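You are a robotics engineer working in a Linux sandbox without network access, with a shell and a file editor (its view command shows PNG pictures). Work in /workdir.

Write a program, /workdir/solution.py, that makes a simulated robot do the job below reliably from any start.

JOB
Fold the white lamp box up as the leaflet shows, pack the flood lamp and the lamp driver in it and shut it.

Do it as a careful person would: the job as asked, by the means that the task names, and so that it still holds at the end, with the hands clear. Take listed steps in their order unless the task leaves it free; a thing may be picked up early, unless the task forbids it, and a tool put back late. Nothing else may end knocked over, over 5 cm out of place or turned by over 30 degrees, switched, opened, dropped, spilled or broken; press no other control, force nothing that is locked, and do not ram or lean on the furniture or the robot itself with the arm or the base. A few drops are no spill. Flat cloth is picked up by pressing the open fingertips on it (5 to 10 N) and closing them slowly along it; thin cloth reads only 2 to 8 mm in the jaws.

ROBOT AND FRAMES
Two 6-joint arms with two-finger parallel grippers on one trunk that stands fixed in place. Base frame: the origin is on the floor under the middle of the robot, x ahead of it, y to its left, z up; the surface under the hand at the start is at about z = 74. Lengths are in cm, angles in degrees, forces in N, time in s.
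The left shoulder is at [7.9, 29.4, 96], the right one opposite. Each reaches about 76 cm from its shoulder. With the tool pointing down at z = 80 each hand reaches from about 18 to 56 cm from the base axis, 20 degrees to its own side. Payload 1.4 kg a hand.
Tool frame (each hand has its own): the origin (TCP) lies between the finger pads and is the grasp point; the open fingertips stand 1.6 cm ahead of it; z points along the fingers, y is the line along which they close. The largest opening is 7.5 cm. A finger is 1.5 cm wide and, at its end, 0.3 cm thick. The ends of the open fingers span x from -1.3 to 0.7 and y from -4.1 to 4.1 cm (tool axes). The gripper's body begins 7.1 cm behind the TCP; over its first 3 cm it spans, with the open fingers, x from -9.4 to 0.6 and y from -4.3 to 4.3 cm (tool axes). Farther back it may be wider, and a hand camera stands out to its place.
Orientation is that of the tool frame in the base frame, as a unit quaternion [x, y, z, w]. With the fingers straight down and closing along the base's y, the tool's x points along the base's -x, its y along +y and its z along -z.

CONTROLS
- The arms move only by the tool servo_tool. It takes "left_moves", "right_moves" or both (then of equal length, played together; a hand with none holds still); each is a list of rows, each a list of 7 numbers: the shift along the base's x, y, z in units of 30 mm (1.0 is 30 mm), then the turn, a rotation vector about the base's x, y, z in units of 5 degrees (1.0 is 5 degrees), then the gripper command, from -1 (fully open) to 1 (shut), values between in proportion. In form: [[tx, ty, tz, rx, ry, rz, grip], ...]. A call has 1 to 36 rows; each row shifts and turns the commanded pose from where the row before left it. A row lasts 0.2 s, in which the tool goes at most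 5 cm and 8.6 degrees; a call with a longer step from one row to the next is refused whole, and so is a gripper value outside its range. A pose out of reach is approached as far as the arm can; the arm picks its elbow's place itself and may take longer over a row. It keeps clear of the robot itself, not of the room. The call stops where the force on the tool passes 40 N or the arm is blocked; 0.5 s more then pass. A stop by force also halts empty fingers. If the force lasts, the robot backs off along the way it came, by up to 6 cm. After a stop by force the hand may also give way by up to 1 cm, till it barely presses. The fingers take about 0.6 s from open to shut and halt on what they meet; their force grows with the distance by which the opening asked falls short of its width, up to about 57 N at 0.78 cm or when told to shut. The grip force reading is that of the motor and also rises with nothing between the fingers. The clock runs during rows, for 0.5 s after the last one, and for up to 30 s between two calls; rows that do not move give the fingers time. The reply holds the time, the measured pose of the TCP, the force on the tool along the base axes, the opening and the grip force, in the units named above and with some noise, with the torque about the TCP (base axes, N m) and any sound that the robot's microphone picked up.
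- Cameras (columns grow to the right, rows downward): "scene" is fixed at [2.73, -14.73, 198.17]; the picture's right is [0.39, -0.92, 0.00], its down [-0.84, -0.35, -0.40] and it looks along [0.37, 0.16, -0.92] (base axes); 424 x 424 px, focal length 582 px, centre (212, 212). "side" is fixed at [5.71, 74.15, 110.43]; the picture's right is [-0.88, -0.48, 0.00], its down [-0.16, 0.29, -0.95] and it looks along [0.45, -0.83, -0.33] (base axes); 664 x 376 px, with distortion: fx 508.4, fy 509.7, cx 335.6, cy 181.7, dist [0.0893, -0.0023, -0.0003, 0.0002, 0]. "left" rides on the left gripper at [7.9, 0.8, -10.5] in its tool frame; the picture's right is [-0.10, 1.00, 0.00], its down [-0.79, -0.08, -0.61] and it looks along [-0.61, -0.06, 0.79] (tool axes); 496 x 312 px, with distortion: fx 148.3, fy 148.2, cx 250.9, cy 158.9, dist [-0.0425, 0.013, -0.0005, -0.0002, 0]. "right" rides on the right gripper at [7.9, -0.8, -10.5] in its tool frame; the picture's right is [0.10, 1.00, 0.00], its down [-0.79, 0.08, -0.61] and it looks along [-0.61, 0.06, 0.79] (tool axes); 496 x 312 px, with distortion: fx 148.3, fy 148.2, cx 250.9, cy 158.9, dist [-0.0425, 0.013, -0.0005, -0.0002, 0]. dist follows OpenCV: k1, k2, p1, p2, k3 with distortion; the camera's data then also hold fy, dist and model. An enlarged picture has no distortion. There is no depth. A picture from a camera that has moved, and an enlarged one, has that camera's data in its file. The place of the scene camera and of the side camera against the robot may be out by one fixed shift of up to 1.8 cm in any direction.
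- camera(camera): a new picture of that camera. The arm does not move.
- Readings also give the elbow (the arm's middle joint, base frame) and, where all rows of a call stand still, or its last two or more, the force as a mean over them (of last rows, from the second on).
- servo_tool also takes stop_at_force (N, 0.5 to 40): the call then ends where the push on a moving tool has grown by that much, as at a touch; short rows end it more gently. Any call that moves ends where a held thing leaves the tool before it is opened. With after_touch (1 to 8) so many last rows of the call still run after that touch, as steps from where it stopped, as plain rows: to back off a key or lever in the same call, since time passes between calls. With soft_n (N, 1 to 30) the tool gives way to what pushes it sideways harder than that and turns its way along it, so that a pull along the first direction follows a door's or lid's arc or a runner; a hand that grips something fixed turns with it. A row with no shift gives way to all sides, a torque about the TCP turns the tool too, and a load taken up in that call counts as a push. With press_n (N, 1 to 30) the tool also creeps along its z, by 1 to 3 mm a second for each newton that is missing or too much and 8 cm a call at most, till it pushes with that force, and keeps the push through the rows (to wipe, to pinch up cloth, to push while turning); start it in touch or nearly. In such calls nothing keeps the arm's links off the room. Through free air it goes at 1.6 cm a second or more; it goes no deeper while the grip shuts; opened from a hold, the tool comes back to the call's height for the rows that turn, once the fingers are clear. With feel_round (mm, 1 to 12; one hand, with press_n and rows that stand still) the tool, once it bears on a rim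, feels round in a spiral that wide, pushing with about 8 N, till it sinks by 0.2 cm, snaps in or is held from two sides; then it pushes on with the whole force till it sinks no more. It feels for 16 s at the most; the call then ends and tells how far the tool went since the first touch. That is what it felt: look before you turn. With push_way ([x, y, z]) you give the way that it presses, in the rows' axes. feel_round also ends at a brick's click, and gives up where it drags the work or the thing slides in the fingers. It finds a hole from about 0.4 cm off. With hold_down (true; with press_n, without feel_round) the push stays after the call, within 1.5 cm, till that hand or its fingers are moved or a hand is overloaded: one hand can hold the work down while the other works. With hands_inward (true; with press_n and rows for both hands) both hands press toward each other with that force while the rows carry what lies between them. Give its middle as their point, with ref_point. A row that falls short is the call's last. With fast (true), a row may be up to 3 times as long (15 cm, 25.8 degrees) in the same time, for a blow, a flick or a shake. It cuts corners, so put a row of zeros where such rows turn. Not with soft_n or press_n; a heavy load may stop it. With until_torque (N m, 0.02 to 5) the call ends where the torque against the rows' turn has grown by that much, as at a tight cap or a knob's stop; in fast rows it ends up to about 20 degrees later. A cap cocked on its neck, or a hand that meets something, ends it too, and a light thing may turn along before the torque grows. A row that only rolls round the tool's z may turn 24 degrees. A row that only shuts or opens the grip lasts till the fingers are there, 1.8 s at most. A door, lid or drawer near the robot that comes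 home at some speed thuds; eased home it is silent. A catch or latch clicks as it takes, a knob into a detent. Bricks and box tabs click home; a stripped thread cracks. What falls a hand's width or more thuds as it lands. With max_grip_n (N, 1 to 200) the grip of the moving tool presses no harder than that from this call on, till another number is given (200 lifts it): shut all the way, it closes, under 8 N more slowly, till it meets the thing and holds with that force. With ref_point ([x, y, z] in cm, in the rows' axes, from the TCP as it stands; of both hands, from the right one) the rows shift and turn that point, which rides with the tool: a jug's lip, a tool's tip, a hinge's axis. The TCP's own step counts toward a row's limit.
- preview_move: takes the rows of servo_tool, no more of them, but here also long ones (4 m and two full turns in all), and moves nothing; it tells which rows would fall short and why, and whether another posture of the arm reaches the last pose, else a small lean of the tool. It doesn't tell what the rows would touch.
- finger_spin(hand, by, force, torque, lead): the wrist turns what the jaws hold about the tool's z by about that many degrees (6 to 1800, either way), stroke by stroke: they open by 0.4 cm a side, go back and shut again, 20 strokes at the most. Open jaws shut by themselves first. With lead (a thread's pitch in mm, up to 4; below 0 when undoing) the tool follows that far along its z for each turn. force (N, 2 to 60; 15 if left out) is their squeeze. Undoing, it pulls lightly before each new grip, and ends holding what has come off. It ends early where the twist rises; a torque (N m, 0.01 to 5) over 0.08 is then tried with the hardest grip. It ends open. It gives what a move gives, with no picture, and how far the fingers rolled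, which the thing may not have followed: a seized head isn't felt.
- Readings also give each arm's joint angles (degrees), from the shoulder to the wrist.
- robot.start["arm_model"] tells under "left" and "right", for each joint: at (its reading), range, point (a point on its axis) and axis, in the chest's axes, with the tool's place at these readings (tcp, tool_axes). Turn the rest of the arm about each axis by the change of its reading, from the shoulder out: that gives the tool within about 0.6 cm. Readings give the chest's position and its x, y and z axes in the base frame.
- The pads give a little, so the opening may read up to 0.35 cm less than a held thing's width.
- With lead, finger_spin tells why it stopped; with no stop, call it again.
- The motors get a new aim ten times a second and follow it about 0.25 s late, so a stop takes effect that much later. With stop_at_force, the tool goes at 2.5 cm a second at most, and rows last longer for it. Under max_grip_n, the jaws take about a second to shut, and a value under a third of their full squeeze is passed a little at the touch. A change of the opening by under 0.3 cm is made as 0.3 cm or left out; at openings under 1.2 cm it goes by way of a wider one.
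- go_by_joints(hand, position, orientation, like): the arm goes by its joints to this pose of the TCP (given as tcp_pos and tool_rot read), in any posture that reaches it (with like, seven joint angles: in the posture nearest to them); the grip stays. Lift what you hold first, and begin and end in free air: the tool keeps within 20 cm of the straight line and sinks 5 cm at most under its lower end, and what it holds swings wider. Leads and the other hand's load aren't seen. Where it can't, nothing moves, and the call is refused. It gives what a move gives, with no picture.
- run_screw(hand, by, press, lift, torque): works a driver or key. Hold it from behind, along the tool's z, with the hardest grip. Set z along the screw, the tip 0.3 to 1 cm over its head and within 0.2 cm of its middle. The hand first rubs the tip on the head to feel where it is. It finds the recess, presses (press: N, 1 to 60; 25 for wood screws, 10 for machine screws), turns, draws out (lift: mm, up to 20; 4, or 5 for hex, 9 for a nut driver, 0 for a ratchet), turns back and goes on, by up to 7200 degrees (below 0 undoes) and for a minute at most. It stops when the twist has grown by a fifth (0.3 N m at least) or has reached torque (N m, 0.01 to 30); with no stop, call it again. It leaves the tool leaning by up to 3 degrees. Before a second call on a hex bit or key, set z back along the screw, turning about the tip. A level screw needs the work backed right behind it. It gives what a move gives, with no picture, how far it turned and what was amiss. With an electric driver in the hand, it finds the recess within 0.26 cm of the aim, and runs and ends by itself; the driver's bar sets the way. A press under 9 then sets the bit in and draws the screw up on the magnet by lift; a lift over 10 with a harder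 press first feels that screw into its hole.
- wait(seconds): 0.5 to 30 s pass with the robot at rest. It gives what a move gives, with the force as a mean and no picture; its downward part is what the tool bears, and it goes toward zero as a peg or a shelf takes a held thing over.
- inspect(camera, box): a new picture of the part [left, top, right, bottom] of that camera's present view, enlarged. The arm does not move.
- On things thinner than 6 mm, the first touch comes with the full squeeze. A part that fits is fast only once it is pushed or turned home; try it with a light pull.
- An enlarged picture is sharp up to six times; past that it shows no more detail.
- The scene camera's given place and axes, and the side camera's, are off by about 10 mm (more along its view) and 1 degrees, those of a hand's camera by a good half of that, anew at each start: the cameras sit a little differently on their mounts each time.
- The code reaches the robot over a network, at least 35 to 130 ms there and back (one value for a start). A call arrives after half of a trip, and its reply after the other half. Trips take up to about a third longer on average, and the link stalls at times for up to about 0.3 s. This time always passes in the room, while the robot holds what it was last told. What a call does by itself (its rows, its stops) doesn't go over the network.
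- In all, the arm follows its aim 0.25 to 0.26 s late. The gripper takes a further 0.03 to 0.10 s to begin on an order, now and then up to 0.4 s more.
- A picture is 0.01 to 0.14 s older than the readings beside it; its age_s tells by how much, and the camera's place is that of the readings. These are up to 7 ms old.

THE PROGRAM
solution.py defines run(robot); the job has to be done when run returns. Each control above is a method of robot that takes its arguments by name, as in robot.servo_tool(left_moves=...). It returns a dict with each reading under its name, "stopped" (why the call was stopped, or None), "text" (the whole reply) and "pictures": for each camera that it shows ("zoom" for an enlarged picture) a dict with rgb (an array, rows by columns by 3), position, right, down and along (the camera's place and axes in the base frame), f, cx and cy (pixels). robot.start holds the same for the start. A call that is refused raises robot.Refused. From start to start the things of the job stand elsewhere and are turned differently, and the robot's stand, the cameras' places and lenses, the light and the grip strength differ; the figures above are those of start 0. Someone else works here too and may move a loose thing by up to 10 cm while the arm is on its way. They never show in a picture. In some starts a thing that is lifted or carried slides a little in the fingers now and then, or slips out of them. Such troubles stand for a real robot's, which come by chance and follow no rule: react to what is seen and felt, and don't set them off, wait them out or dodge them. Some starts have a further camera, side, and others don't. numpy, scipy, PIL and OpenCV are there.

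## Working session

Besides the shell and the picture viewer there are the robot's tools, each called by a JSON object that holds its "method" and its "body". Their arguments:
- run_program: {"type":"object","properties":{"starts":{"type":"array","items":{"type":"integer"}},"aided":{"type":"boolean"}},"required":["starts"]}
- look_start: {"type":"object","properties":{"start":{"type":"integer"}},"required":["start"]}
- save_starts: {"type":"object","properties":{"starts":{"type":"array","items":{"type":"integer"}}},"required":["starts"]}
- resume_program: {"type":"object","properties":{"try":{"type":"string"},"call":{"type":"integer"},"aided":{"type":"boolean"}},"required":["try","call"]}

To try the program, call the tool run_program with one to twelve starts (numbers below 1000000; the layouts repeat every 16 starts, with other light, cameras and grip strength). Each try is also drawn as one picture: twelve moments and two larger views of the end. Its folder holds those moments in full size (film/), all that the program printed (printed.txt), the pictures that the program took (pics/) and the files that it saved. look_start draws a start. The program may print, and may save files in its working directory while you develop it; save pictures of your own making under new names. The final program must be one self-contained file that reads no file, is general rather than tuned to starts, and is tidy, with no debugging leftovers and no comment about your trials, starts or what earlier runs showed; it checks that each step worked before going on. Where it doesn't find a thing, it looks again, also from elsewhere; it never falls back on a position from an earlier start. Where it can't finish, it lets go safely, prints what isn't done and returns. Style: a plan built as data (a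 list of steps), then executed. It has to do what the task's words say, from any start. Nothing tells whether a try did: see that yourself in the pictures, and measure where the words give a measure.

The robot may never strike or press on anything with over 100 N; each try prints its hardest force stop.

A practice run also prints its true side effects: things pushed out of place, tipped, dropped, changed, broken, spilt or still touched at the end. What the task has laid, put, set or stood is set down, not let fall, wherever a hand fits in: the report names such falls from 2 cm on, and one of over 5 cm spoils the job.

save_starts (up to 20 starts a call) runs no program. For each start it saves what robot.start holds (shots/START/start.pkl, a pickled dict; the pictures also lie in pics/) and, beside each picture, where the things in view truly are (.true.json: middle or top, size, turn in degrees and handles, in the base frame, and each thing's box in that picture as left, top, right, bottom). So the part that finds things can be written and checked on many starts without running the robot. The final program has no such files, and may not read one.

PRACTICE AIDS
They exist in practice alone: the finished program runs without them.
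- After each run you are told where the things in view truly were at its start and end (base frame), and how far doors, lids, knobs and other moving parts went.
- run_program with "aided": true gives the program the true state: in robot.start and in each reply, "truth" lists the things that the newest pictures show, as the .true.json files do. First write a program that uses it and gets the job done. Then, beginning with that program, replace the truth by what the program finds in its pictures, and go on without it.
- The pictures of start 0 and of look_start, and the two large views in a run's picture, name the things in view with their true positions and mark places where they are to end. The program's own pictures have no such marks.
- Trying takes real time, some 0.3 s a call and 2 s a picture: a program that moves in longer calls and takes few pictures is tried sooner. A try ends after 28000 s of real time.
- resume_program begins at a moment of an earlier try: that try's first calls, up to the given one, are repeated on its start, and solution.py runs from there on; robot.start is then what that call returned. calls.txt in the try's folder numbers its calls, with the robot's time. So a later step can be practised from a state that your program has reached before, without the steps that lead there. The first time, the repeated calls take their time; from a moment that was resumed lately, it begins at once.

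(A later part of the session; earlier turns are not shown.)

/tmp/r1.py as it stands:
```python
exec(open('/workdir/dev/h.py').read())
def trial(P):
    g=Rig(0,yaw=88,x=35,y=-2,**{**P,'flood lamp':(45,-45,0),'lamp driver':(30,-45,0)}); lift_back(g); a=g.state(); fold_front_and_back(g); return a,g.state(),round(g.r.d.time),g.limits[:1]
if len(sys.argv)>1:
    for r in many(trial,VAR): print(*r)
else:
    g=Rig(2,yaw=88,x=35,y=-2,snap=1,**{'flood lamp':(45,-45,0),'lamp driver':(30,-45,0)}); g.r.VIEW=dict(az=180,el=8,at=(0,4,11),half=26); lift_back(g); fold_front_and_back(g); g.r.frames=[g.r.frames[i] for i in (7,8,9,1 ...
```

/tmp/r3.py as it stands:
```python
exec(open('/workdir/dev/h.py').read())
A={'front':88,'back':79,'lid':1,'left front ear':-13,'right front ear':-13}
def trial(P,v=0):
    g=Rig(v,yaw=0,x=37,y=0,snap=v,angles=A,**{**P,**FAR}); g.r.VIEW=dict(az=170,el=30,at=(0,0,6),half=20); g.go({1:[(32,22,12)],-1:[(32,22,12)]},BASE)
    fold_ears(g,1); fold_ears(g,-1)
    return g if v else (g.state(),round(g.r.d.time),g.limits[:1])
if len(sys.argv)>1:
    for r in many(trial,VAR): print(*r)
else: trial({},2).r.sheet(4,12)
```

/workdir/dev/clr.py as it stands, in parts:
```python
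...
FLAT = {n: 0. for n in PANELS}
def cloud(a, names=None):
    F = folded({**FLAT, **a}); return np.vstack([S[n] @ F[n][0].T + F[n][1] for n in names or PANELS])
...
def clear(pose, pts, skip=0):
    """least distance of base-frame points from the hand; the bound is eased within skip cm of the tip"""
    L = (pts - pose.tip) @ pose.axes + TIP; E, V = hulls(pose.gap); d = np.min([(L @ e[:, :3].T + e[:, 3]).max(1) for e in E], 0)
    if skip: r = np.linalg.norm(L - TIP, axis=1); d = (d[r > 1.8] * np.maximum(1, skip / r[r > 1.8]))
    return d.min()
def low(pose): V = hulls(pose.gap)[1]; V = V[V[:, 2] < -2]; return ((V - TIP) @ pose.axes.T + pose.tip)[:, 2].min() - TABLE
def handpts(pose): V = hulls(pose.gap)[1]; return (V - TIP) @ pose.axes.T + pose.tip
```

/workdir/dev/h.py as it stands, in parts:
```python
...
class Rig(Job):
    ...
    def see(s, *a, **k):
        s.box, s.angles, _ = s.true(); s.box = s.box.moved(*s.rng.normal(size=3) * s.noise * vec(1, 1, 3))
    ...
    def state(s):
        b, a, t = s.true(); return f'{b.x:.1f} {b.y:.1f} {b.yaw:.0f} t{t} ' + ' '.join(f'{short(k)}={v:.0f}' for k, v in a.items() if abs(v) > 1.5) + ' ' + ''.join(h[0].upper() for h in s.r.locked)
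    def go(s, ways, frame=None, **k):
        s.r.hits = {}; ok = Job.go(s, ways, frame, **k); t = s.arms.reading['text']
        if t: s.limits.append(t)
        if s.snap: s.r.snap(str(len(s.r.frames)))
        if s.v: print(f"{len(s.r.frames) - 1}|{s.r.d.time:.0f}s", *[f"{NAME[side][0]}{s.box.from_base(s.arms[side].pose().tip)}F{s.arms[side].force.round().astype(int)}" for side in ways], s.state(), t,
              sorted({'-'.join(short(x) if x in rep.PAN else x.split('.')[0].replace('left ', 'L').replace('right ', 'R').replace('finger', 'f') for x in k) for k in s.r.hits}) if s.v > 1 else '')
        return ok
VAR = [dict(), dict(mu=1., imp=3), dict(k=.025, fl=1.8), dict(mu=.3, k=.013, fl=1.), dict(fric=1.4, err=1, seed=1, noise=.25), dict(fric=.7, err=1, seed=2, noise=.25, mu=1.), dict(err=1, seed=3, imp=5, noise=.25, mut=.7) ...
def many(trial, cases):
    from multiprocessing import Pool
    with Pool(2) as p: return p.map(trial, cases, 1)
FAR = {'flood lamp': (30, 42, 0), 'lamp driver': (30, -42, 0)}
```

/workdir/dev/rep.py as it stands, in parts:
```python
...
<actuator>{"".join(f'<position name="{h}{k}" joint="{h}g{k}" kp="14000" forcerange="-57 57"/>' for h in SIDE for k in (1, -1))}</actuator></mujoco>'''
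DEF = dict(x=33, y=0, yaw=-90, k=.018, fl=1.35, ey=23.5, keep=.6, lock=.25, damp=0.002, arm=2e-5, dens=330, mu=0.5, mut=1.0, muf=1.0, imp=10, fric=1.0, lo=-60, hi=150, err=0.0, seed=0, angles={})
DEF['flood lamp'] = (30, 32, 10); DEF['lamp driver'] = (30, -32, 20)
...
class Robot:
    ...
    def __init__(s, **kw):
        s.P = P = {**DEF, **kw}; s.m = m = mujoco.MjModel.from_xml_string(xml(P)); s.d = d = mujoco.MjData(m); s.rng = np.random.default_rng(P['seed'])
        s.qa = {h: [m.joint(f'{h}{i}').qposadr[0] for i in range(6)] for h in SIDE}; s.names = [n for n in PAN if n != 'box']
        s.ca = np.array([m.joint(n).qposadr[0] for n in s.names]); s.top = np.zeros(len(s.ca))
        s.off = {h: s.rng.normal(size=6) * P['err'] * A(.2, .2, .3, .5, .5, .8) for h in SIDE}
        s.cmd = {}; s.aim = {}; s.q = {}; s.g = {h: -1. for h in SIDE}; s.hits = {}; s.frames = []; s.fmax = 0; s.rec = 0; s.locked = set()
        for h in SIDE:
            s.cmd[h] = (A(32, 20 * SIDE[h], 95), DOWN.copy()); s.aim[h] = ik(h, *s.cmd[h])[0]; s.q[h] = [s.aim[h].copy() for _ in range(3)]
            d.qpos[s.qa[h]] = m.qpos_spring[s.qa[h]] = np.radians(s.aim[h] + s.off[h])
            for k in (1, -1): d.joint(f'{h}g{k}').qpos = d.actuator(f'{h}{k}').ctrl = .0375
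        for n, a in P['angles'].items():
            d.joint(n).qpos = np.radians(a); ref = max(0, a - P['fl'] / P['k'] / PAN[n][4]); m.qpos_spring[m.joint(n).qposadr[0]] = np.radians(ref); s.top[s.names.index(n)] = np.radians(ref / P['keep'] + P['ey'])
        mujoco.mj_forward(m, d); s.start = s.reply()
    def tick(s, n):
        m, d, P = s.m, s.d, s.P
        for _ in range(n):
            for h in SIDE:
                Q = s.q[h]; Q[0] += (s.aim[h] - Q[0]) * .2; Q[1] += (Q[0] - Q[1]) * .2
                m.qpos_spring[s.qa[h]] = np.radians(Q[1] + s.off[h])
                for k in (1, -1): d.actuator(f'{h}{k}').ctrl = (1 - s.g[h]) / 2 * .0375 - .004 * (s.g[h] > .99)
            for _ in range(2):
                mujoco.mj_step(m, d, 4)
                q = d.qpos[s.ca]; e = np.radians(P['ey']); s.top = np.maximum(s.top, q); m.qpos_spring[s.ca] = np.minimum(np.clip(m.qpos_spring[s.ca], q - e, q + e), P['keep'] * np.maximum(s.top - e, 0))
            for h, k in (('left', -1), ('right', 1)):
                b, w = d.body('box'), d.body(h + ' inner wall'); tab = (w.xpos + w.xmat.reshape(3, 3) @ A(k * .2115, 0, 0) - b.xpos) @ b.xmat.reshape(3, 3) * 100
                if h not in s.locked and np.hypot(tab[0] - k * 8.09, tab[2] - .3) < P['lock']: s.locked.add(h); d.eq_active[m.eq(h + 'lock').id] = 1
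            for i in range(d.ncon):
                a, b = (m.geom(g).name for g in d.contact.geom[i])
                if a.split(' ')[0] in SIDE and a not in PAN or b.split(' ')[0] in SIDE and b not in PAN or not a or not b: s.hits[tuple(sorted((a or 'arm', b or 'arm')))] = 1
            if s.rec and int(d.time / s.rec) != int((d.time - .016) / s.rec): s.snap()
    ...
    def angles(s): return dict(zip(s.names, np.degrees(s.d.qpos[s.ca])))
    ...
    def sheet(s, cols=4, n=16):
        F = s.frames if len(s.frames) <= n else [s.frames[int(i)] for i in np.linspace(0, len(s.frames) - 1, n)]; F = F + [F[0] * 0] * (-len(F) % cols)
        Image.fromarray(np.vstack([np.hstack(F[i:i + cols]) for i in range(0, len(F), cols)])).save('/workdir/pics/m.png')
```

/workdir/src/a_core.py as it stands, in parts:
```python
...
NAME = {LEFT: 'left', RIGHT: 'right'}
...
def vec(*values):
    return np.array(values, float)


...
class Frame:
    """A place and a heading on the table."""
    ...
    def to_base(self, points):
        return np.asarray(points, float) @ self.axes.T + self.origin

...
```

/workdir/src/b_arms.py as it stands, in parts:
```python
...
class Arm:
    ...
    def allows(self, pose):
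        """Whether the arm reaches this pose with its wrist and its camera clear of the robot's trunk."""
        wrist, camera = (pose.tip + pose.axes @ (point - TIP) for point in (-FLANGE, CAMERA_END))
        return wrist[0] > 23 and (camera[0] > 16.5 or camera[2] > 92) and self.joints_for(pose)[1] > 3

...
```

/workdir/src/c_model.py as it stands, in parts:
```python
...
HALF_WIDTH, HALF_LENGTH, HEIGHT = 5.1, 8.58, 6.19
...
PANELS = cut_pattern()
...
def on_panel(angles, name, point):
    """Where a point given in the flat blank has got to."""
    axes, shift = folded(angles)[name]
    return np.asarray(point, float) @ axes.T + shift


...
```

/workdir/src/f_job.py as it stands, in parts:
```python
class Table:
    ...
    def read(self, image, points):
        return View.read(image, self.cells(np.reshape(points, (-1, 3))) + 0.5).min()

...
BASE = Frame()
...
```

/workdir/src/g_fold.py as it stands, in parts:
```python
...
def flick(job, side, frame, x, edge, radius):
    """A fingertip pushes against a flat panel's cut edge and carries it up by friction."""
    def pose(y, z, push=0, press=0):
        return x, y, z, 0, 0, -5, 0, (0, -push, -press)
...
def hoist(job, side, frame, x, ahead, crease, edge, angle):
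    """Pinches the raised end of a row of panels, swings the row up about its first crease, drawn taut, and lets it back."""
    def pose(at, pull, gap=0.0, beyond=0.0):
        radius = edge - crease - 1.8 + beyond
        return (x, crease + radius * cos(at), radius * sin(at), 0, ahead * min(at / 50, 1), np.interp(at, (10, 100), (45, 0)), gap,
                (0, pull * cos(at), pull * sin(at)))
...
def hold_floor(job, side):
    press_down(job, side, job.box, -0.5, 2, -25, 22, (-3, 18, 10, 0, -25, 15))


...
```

```bash
cd /workdir
python - <<'EOF'
s=open('dev/rep.py').read()
s=s.replace("lo=-60, hi=150","lo=-90, hi=178")
s=s.replace("s.top = np.zeros(len(s.ca))","s.top = np.zeros(len(s.ca)); s.extra = np.zeros(len(s.ca))")
s=s.replace("s.top = np.maximum(s.top, q); m.qpos_spring[s.ca] = np.minimum(np.clip(m.qpos_spring[s.ca], q - e, q + e), P['keep'] * np.maximum(s.top - e, 0))",
 "s.top = np.maximum(s.top, q); s.extra = np.maximum(s.extra, s.extra + ((P['keep'] + .075) * (q - e) - P['keep'] * np.maximum(s.top - e, 0) - s.extra) * .008 / 5); m.qpos_spring[s.ca] = np.minimum(np.clip(m.qpos_spring[s.ca], q - e, q + e), P['keep'] * np.maximum(s.top - e, 0) + s.extra)")
open('dev/rep.py','w').write(s)
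EOF
python /tmp/r3.py all; python /tmp/r1.py all
```

```text
37.1 -0.0 0 t0 front=82 back=74 lfe=94 lbe=89 lw=33 rfe=98 rbe=92  54 []
37.1 -0.3 0 t0 front=85 back=74 lfe=88 lbe=87 lw=32 rfe=98 rbe=92  53 []
37.1 -0.1 0 t0 front=83 back=74 lfe=90 lbe=86 lw=32 rfe=93 rbe=91  53 []
37.0 -0.0 0 t0 front=79 back=59 lid=-2 lfe=97 lbe=89 lw=22 rfe=100 rbe=92  53 []
37.1 -0.0 0 t0 front=86 back=73 lid=-2 lfe=89 lbe=88 lw=34 rfe=103 rbe=90 rw=36  53 []
37.2 -0.0 0 t0 front=84 back=68 lfe=87 lbe=91 rfe=99 rbe=92  53 []
37.0 -0.1 0 t0 front=84 back=74 lfe=94 lbe=89 lw=33 rfe=98 rbe=91  53 []
37.1 -0.1 0 t0 front=81 back=74 lfe=14 lbe=90 lw=30 rfe=91 rbe=92  53 []
34.9 -1.9 88 t0 back=45 lid=9 tuck=-2  35.0 -2.4 88 t0 front=90 back=86 lid=11 tuck=-4 lfe=-5 rfe=-5  62 []
35.0 -2.5 88 t0   35.3 0.4 88 t0 front=91 lfe=-4 rfe=-4  107 []
34.9 -2.0 88 t0 back=44 lid=11  35.1 -2.6 88 t0 front=88 back=84 lid=12 tuck=-2  71 []
34.9 -1.8 88 t0 back=45 lid=8 tuck=-4  35.1 -2.2 87 t0 front=88 back=87 lid=10 tuck=-5 lfe=-10 lbe=-4 rfe=-10 rbe=-4  62 []
34.9 -1.9 88 t0 back=44 lid=11 tuck=-4  35.1 -2.2 88 t0 front=89 back=85 lid=11 tuck=-6 lfe=-4 rfe=-4  62 []
34.8 -1.9 87 t0 back=47 lid=6 tuck=-2  35.0 -2.5 88 t0 front=93 back=86 lid=7 tuck=-4 lfe=-7 rfe=-7  71 []
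34.7 -2.0 86 t0 back=46 lid=8 tuck=-2  35.0 -4.1 86 t0 front=85 back=85 lid=8 tuck=-4 lfe=-2 rfe=-2  89 []
34.9 -1.7 88 t0 back=44 lid=13 tuck=-6  35.0 -1.9 88 t0 front=91 back=85 lid=13 tuck=-7 lfe=-5 rfe=-5  71 []
```

```bash
cd /workdir && cat >> src/g_fold.py <<'EOF'


def straddle(lead, trail, ahead=-25, push=0.0):
    """The pose with the inner fingertip at lead and the outer one at trail, each given as (y, z)."""
    across = vec(*trail) - lead
    return (0, *(lead + across / 2), 0, ahead, np.degrees(np.arctan2(-across[1], across[0])), np.linalg.norm(across), (0, -push, 0))


def raise_side(job, side):
    """Lifts the row of outer wall, top and inner wall off the table."""
    for _ in range(5):
        if sum(job.angles[f'{NAME[side]} {part}'] for part in ('outer', 'top', 'inner')) > 15:
            break
        flick(job, side, job.box, -2.5, 21.15, 5.9)
        job.see()
    hoist(job, side, job.box, 0, -25, HALF_LENGTH, 21.15, 88)
    job.see()


def roll_side(job, side):
    """The inner fingertip rolls the inner wall over the ears while the outer one backs the outer wall."""
    job.go({side: [(0, 21, 12, 0, -25, 45), straddle((17.5, 6), (18, 5.5))]})
    job.go({side: [straddle(lead, trail, push=push) for lead, trail, push in (
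        ((14.2, 8.0), (15.5, 6.7), 0.5), ((11.8, 9.1), (14.4, 6.8), 1), ((9.3, 9.6), (12.8, 7.0), 1), ((7.4, 9.5), (11.2, 6.8), 1.5),
        ((6.0, 8.7), (9.8, 5.9), 1.5), ((5.1, 7.5), (8.9, 4.9), 1), ((4.9, 6.2), (8.6, 4.0), 1), ((5.1, 4.9), (8.6, 3.4), 0.5),
        ((5.7, 3.8), (8.6, 3.0), 0), ((6.6, 2.8), (8.6, 2.6), 0), ((7.3, 2.2), (8.6, 2.2), 0))]}, step=1.0)
    job.go({side: [(0, 8.35, 1.8, 0, -25, 0, gap) for gap in (1.3, 0, 0, 0, 0)]})
    job.go({side: [(0, 8.35, 1.8, 0, -25, 0, 3)] * 3 + [(-3, 8.35, 9, 0, -25, 0, 3), (-3, 18, 10, 0, -25, 15)]}, step=2)
    job.see()
EOF
cat > /tmp/r4.py <<'EOF'
exec(open('/workdir/dev/h.py').read())
A={'front':85,'back':82,'lid':1,'left front ear':85,'right front ear':85,'left back ear':85,'right back ear':85}
def trial(P,v=0):
    g=Rig(v,yaw=0,x=37,y=0,snap=0,angles=A,**{**P,**FAR}); g.r.VIEW=dict(az=180,el=25,at=(0,7,6),half=17); g.go({1:[(32,22,12)],-1:[(32,22,12)]},BASE)
    hold_floor(g,-1); g.see(); raise_side(g,1); a=g.state(); g.r.rec=.8*bool(v); roll_side(g,1)
    return g if v else (a,g.state(),round(g.r.d.time),g.limits[:1])
if len(sys.argv)>1:
    for r in many(trial,VAR): print(*r)
else: trial({},2).r.sheet(4,12)
EOF
python /tmp/r4.py; python /tmp/r4.py all
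```

```text
-1|1s l[-5.1 22.  12.1]F[0 0 0] r[ -5.1 -22.   12.1]F[0 0 0] 37.0 0.0 0 t0 front=85 back=81 lfe=85 lbe=85 rfe=85 rbe=85   []
-1|3s r[-0.6 -2.1  1. ]F[0 0 0] l[-3.  18.1  9.9]F[0 0 0] 37.0 0.0 0 t0 front=85 back=81 lfe=85 lbe=85 rfe=85 rbe=85   []
-1|5s r[-0.6 -2.1  0.4]F[ 0  0 18] 37.0 0.0 0 t0 front=85 back=81 lfe=85 lbe=85 rfe=85 rbe=85   ['box-Rf-1']
-1|7s l[-2.6 22.4  1.1]F[0 0 0] 37.0 0.0 0 t0 front=85 back=81 lfe=85 lbe=85 rfe=85 rbe=85   ['box-Rf-1']
-1|10s l[-2.6 21.4  0. ]F[-1 12  6] 37.0 -0.0 0 t0 front=85 back=81 lfe=85 lbe=85 rfe=85 rbe=85   ['Lf-1-liw', 'Lf-1-table', 'box-Rf-1']
-1|12s l[-2.4 16.6  5.7]F[0 0 0] 37.0 -0.1 0 t0 front=85 back=79 lfe=85 lbe=85 lt=6 li=14 rfe=85 rbe=85   ['Lf-1-liw', 'Lf-1-table', 'Rbody-rfe', 'box-Rf-1']
-1|14s l[-2.6 23.5  5. ]F[0 0 0] 37.0 -0.1 0 t0 front=85 back=79 lfe=85 lbe=85 lt=6 li=14 rfe=85 rbe=85   ['Rbody-rfe', 'box-Rf-1']
-1|16s l[-0.1 19.   2.3]F[0 0 0] 37.0 -0.1 0 t0 front=85 back=79 lfe=85 lbe=85 lt=6 li=14 rfe=85 rbe=85   ['Rbody-rfe', 'box-Rf-1']
-1|17s l[-0.  18.4  2.9]F[ 3 24  1] 37.0 -0.0 0 t0 front=85 back=77 lfe=85 lbe=85 lt=11 li=31 rfe=83 rbe=85   ['Lf-1-liw', 'Lf1-liw', 'Rbody-rfe', 'box-Rf-1']
-1|21s l[ 0.6 15.3  9. ]F[ 1  0 -1] 37.1 -0.0 -0 t0 front=85 back=76 lfe=85 lbe=85 lo=43 lt=8 li=17 rfe=84 rbe=85   ['Lf-1-liw', 'Lf1-liw', 'Rbody-rfe', 'box-Rf-1']
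-1|22s l[ 0.1 17.  12.1]F[0 0 0] 37.1 -0.0 -0 t0 front=86 back=76 lfe=85 lbe=85 lo=43 lt=8 li=17 rfe=82 rbe=85   ['Rbody-rfe', 'box-Rf-1']
1|24s l[-0.1 17.9  5.7]F[0 0 0] 37.1 0.0 -0 t0 front=86 back=76 lfe=85 lbe=85 lo=43 lt=8 li=17 rfe=81 rbe=85   ['Rbody-rfe', 'box-Rf-1']
7|30s l[0.8 8.  3.2]F[-2  2  7] 37.1 -0.1 -0 t0 front=87 back=77 lfe=89 lbe=92 lo=90 lt=70 li=98 rfe=81 rbe=85   ['Lf-1-liw', 'Lf1-low', 'Rbody-rfe', 'box-Rf-1']
9|31s l[1.  8.3 3.2]F[-5  2 15] 37.2 -0.1 -1 t0 front=87 back=77 lfe=89 lbe=90 lo=90 lt=51 li=129 rfe=81 rbe=85 L  ['Lf-1-liw', 'Lf-1-lwt', 'Lf1-low', 'Lf1-lwt', 'Rbody-rfe', 'box-Rf-1']
13|34s l[-3.1 18.1  9.9]F[0 0 0] 37.2 -0.1 -1 t0 front=87 back=77 lfe=89 lbe=89 lo=89 lt=62 li=114 rfe=81 rbe=85 L  ['Rbody-rfe', 'box-Rf-1']
37.1 -0.0 -0 t0 front=86 back=76 lfe=85 lbe=85 lo=43 lt=8 li=17 rfe=82 rbe=85  37.2 -0.1 -1 t0 front=87 back=77 lfe=89 lbe=89 lo=89 lt=62 li=114 rfe=81 rbe=85 L 34 []
37.2 -0.5 -2 t0 front=89 back=73 lid=-5 lfe=85 lbe=85 lw=14 rfe=86 rbe=85  37.2 -0.4 -2 t0 front=89 back=74 lid=-4 lfe=60 lbe=84 lw=14 rfe=85 rbe=84  70 []
37.1 -0.1 -0 t0 front=86 back=78 lfe=85 lbe=85 lo=43 lt=13 li=13 rfe=82 rbe=85  37.2 -0.1 -1 t0 front=86 back=79 lfe=89 lbe=89 lo=89 lt=67 li=108 rfe=81 rbe=85 L 43 []
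37.1 -0.1 -0 t0 front=87 back=75 lfe=85 lbe=85 lo=42 lt=6 li=20 rfe=82 rbe=85  37.2 -0.2 -1 t0 front=87 back=77 lfe=89 lbe=89 lo=89 lt=58 li=119 rfe=82 rbe=85 L 34 []
37.1 -0.2 -1 t0 front=85 back=76 lfe=85 lbe=85 lo=41 lt=9 li=16 lw=2 rfe=82 rbe=85  37.2 -0.3 -1 t0 front=86 back=77 lfe=89 lbe=89 lo=89 lt=62 li=114 lw=2 rfe=81 rbe=85 L 43 []
37.4 0.1 -0 t0 front=85 back=76 lid=-2 lfe=85 lbe=85 lo=44 lt=10 li=13 lw=7 rfe=83 rbe=85  37.5 -0.0 -0 t0 front=85 back=78 lfe=89 lbe=89 lo=89 lt=61 li=115 lw=7 rfe=84 rbe=85 L 43 []
37.3 -0.9 -1 t0 front=84 back=76 lid=-3 lfe=85 lbe=85 lw=8 rfe=84 rbe=85  37.3 -0.9 -1 t0 front=85 back=76 lid=-3 lfe=59 lbe=84 lw=8 rfe=83 rbe=84  70 []
37.2 -0.2 -2 t0 front=86 back=76 lfe=85 lbe=85 lo=41 lt=10 li=15 lw=4 rfe=84 rbe=85  37.3 -0.3 -2 t0 front=86 back=77 lfe=89 lbe=89 lo=89 lt=62 li=115 lw=4 rfe=85 rbe=85 L 43 []
```

View /workdir/pics/m.png

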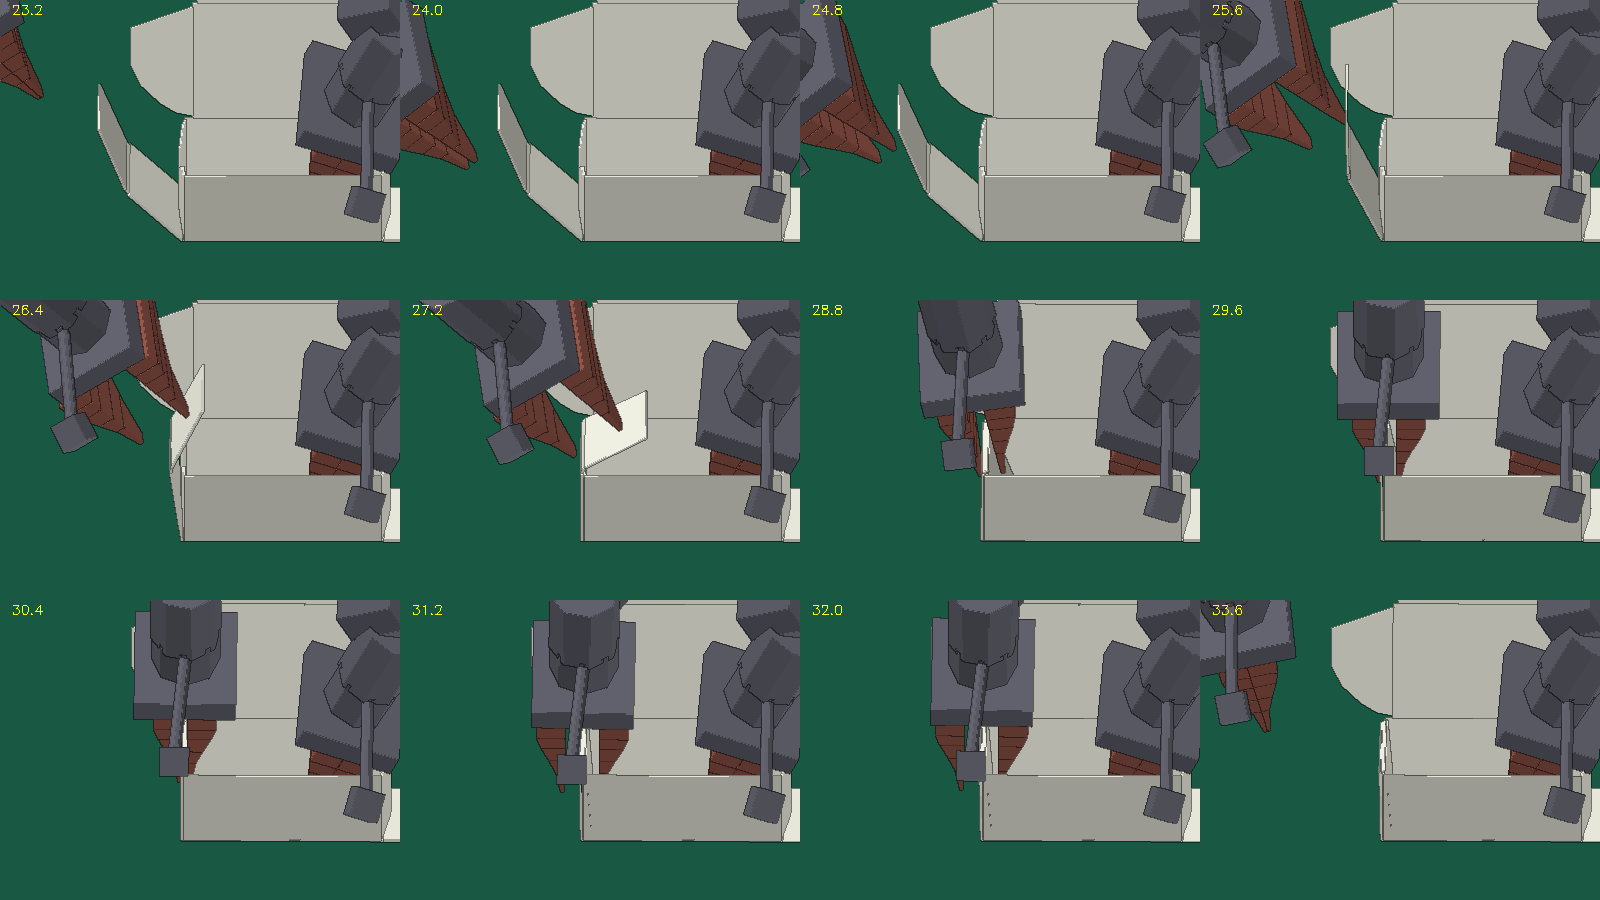

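```bash
cd /workdir && cat > /tmp/o3.py <<'EOF'
exec(open('/workdir/dev/clr.py').read())
g=Rig(0); B=Frame(37,0,0); arm=g.arms[1]
UP={'front':88,'back':85,'lid':2,**{f'{n} {p}':90 for n in NAME.values() for p in ('front ear','back ear','outer','top','inner')}}
C=B.to_base(cloud(UP,[n for n in PANELS if n!='floor']))
W=[B.pose(1,0,8.35,1.8,0,-25,0,0),B.pose(1,*straddle((6.6,2.8),(8.6,2.6))),B.pose(1,*straddle((4.9,6.2),(8.6,4)))]
for x in (-2.5,-1.5,-.5):
  for y,out in ((0,15),(0,20),(1,14),(2,12),(-1,25)):
    print(x,y,out,[ (a,round(clear(h,C),1),round(min(clear(w,handpts(h)) for w in W),1)) for a in (-10,-15,-20,-25) for h in [B.pose(-1,x,y,.15,0,a,out)]])
def case(c):
    e,seed=c; n='left back ear'; a={**FLAT,'front':88,'back':82-8*(e>120),'lid':2,n:e}; tip=on_panel(a,n,(5.1+2.4,8.35+3.1,-.35)); C=B.to_base(cloud({**a,'back':82}if e<120 else a)); C=C[np.linalg.norm(C-B.to_base(tip),axis=1)<19]
    hold=B.pose(-1,-1.5,0,.15,0,-18,18); H=handpts(hold)
    def each(v):
        p=B.pose(1,*tip,*v); return vec(clear(p,C,6),low(p)-1,clear(p,H)-2.5,clear(hold,handpts(p))-2.5,1.8) if arm.allows(p) else vec(-3)
    R=differential_evolution(lambda v:-each(v).min()+.004*np.abs(v-[0,-35,35]).sum(),[(-100,75),(-60,30),(-10,70)],popsize=8,maxiter=20,seed=seed,polish=False)
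    return c,R.x.round(),each(R.x)
for r in many(case,[(e,1) for e in (0,25,50,75,100,125,145)]): print(*r)
EOF
python /tmp/o3.py 2>&1 | sed 's/np.float64//g'
```

```text
-2.5 0 15 [(-10, (-0.3), (0.8)), (-15, (0.2), (1.3)), (-20, (-0.4), (1.2)), (-25, (-0.7), (1.3))]
-2.5 0 20 [(-10, (-0.3), (1.3)), (-15, (0.1), (1.4)), (-20, (-0.5), (2.0)), (-25, (-1.2), (2.2))]
-2.5 1 14 [(-10, (-0.3), (1.4)), (-15, (0.2), (1.6)), (-20, (-0.4), (2.0)), (-25, (-0.7), (2.1))]
-2.5 2 12 [(-10, (-0.2), (2.2)), (-15, (-0.2), (2.1)), (-20, (-0.4), (2.3)), (-25, (-0.7), (2.7))]
-2.5 -1 25 [(-10, (-0.4), (1.1)), (-15, (-0.0), (1.3)), (-20, (-0.7), (1.9)), (-25, (-1.3), (2.0))]
-1.5 0 15 [(-10, (-1.1), (0.8)), (-15, (-0.4), (0.7)), (-20, (0.2), (1.2)), (-25, (-0.2), (1.3))]
-1.5 0 20 [(-10, (-1.1), (1.3)), (-15, (-0.4), (1.3)), (-20, (0.2), (1.4)), (-25, (-0.3), (1.8))]
-1.5 1 14 [(-10, (-1.0), (1.4)), (-15, (-0.4), (1.4)), (-20, (0.2), (1.6)), (-25, (-0.2), (1.9))]
-1.5 2 12 [(-10, (-1.0), (2.1)), (-15, (-0.4), (2.1)), (-20, (-0.2), (2.1)), (-25, (-0.2), (2.3))]
-1.5 -1 25 [(-10, (-1.2), (1.1)), (-15, (-0.5), (1.0)), (-20, (0.1), (1.1)), (-25, (-0.5), (1.8))]
-0.5 0 15 [(-10, (-1.9), (0.8)), (-15, (-1.2), (0.7)), (-20, (-0.5), (0.7)), (-25, (0.2), (1.0))]
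-0.5 0 20 [(-10, (-1.9), (1.5)), (-15, (-1.2), (1.4)), (-20, (-0.6), (1.4)), (-25, (0.1), (1.4))]
-0.5 1 14 [(-10, (-1.9), (1.6)), (-15, (-1.1), (1.6)), (-20, (-0.4), (1.6)), (-25, (0.1), (1.5))]
-0.5 2 12 [(-10, (-1.9), (2.1)), (-15, (-1.1), (2.1)), (-20, (-0.5), (2.1)), (-25, (-0.2), (2.0))]
-0.5 -1 25 [(-10, (-1.9), (1.2)), (-15, (-1.3), (1.2)), (-20, (-0.6), (1.1)), (-25, (-0.0), (1.1))]
(0, 1) [-5. 25. 27.] [1.2 1.3 5.2 5.4 1.8]
(25, 1) [41. 22. 26.] [1.3 1.3 4.  4.9 1.8]
(50, 1) [  8. -11.  57.] [1.4 1.4 5.3 5.7 1.8]
(75, 1) [ 28. -30.  49.] [1.7 1.7 3.4 4.6 1.8]
(100, 1) [ 25. -45.  36.] [1.7 1.9 3.3 3.3 1.8]
(125, 1) [ 18. -45.  35.] [1.8 1.8 2.3 2.2 1.8]
(145, 1) [ 22. -48.  35.] [1.4 1.4 2.2 1.4 1.8]
```

```bash
cd /workdir && cat > /tmp/o4.py <<'EOF'
exec(open('/workdir/dev/clr.py').read())
g=Rig(0); B=Frame(37,0,0); arm=g.arms[-1]
UP={'front':88,'back':85,'lid':2,**{f'{n} {p}':90 for n in NAME.values() for p in ('front ear','back ear','outer','top','inner')}}
C=B.to_base(cloud(UP,[n for n in PANELS if n!='floor'])); C=C[::2]
C=np.vstack([C,B.to_base(cloud({**UP,'left inner':0},['left inner']))[::2]])
W=[B.pose(1,0,8.35,1.8,0,-25,0,0),B.pose(1,*straddle((6.6,2.8),(8.6,2.6))),B.pose(1,4.2,5.9,2.8,22,-48,35)]
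WP=np.vstack([handpts(w) for w in W])
def case(c):
    lo,hi,ym=c
    def each(v):
        h=B.pose(-1,v[0],v[1],.15,*v[2:]); return vec(clear(h,C),min(clear(h,WP),*[clear(w,handpts(h)) for w in W])-1.8) if arm.allows(h) else vec(-3)
    R=differential_evolution(lambda v:-each(v).min()-.05*each(v).mean(),[(-2,2),(-2,ym),(lo,hi),(-35,15),(-10,45)],popsize=7,maxiter=25,seed=1,polish=False)
    return c,R.x.round(1),each(R.x)
for r in many(case,[(lo,lo+45,ym) for lo in (-160,-115,-70,-25,25) for ym in (2,4)]): print(*r)
EOF
python /tmp/o4.py 2>&1
```

```text
(-160, -115, 2) [  -2.     1.9 -152.4  -27.    37.7] [-0.8  0.9]
(-160, -115, 4) [  -1.1    3.4 -134.8    9.    28.2] [-0.5 -0.5]
(-115, -70, 2) [  0.    1.  -89.5  -1.1  43.9] [0.1 0.1]
(-115, -70, 4) [ -0.5   2.8 -92.3   4.2  33.9] [0.1 0.1]
(-70, -25, 2) [ -1.8   1.9 -25.  -16.7  24.7] [-0.8 -0.7]
(-70, -25, 4) [ -1.6   4.  -25.1 -21.9  19. ] [-0.3  0.4]
(-25, 20, 2) [ -1.3   1.5  -2.4 -23.6  12.7] [0.1 0.1]
(-25, 20, 4) [ -1.    3.7  -1.1 -22.2  -0.1] [0.3 0.4]
(25, 70, 2) [ -1.9   2.   29.7 -17.1   5.3] [-0.1 -0.1]
(25, 70, 4) [ -1.7   3.5  25.2 -20.1   1.3] [0.1 0.2]
```

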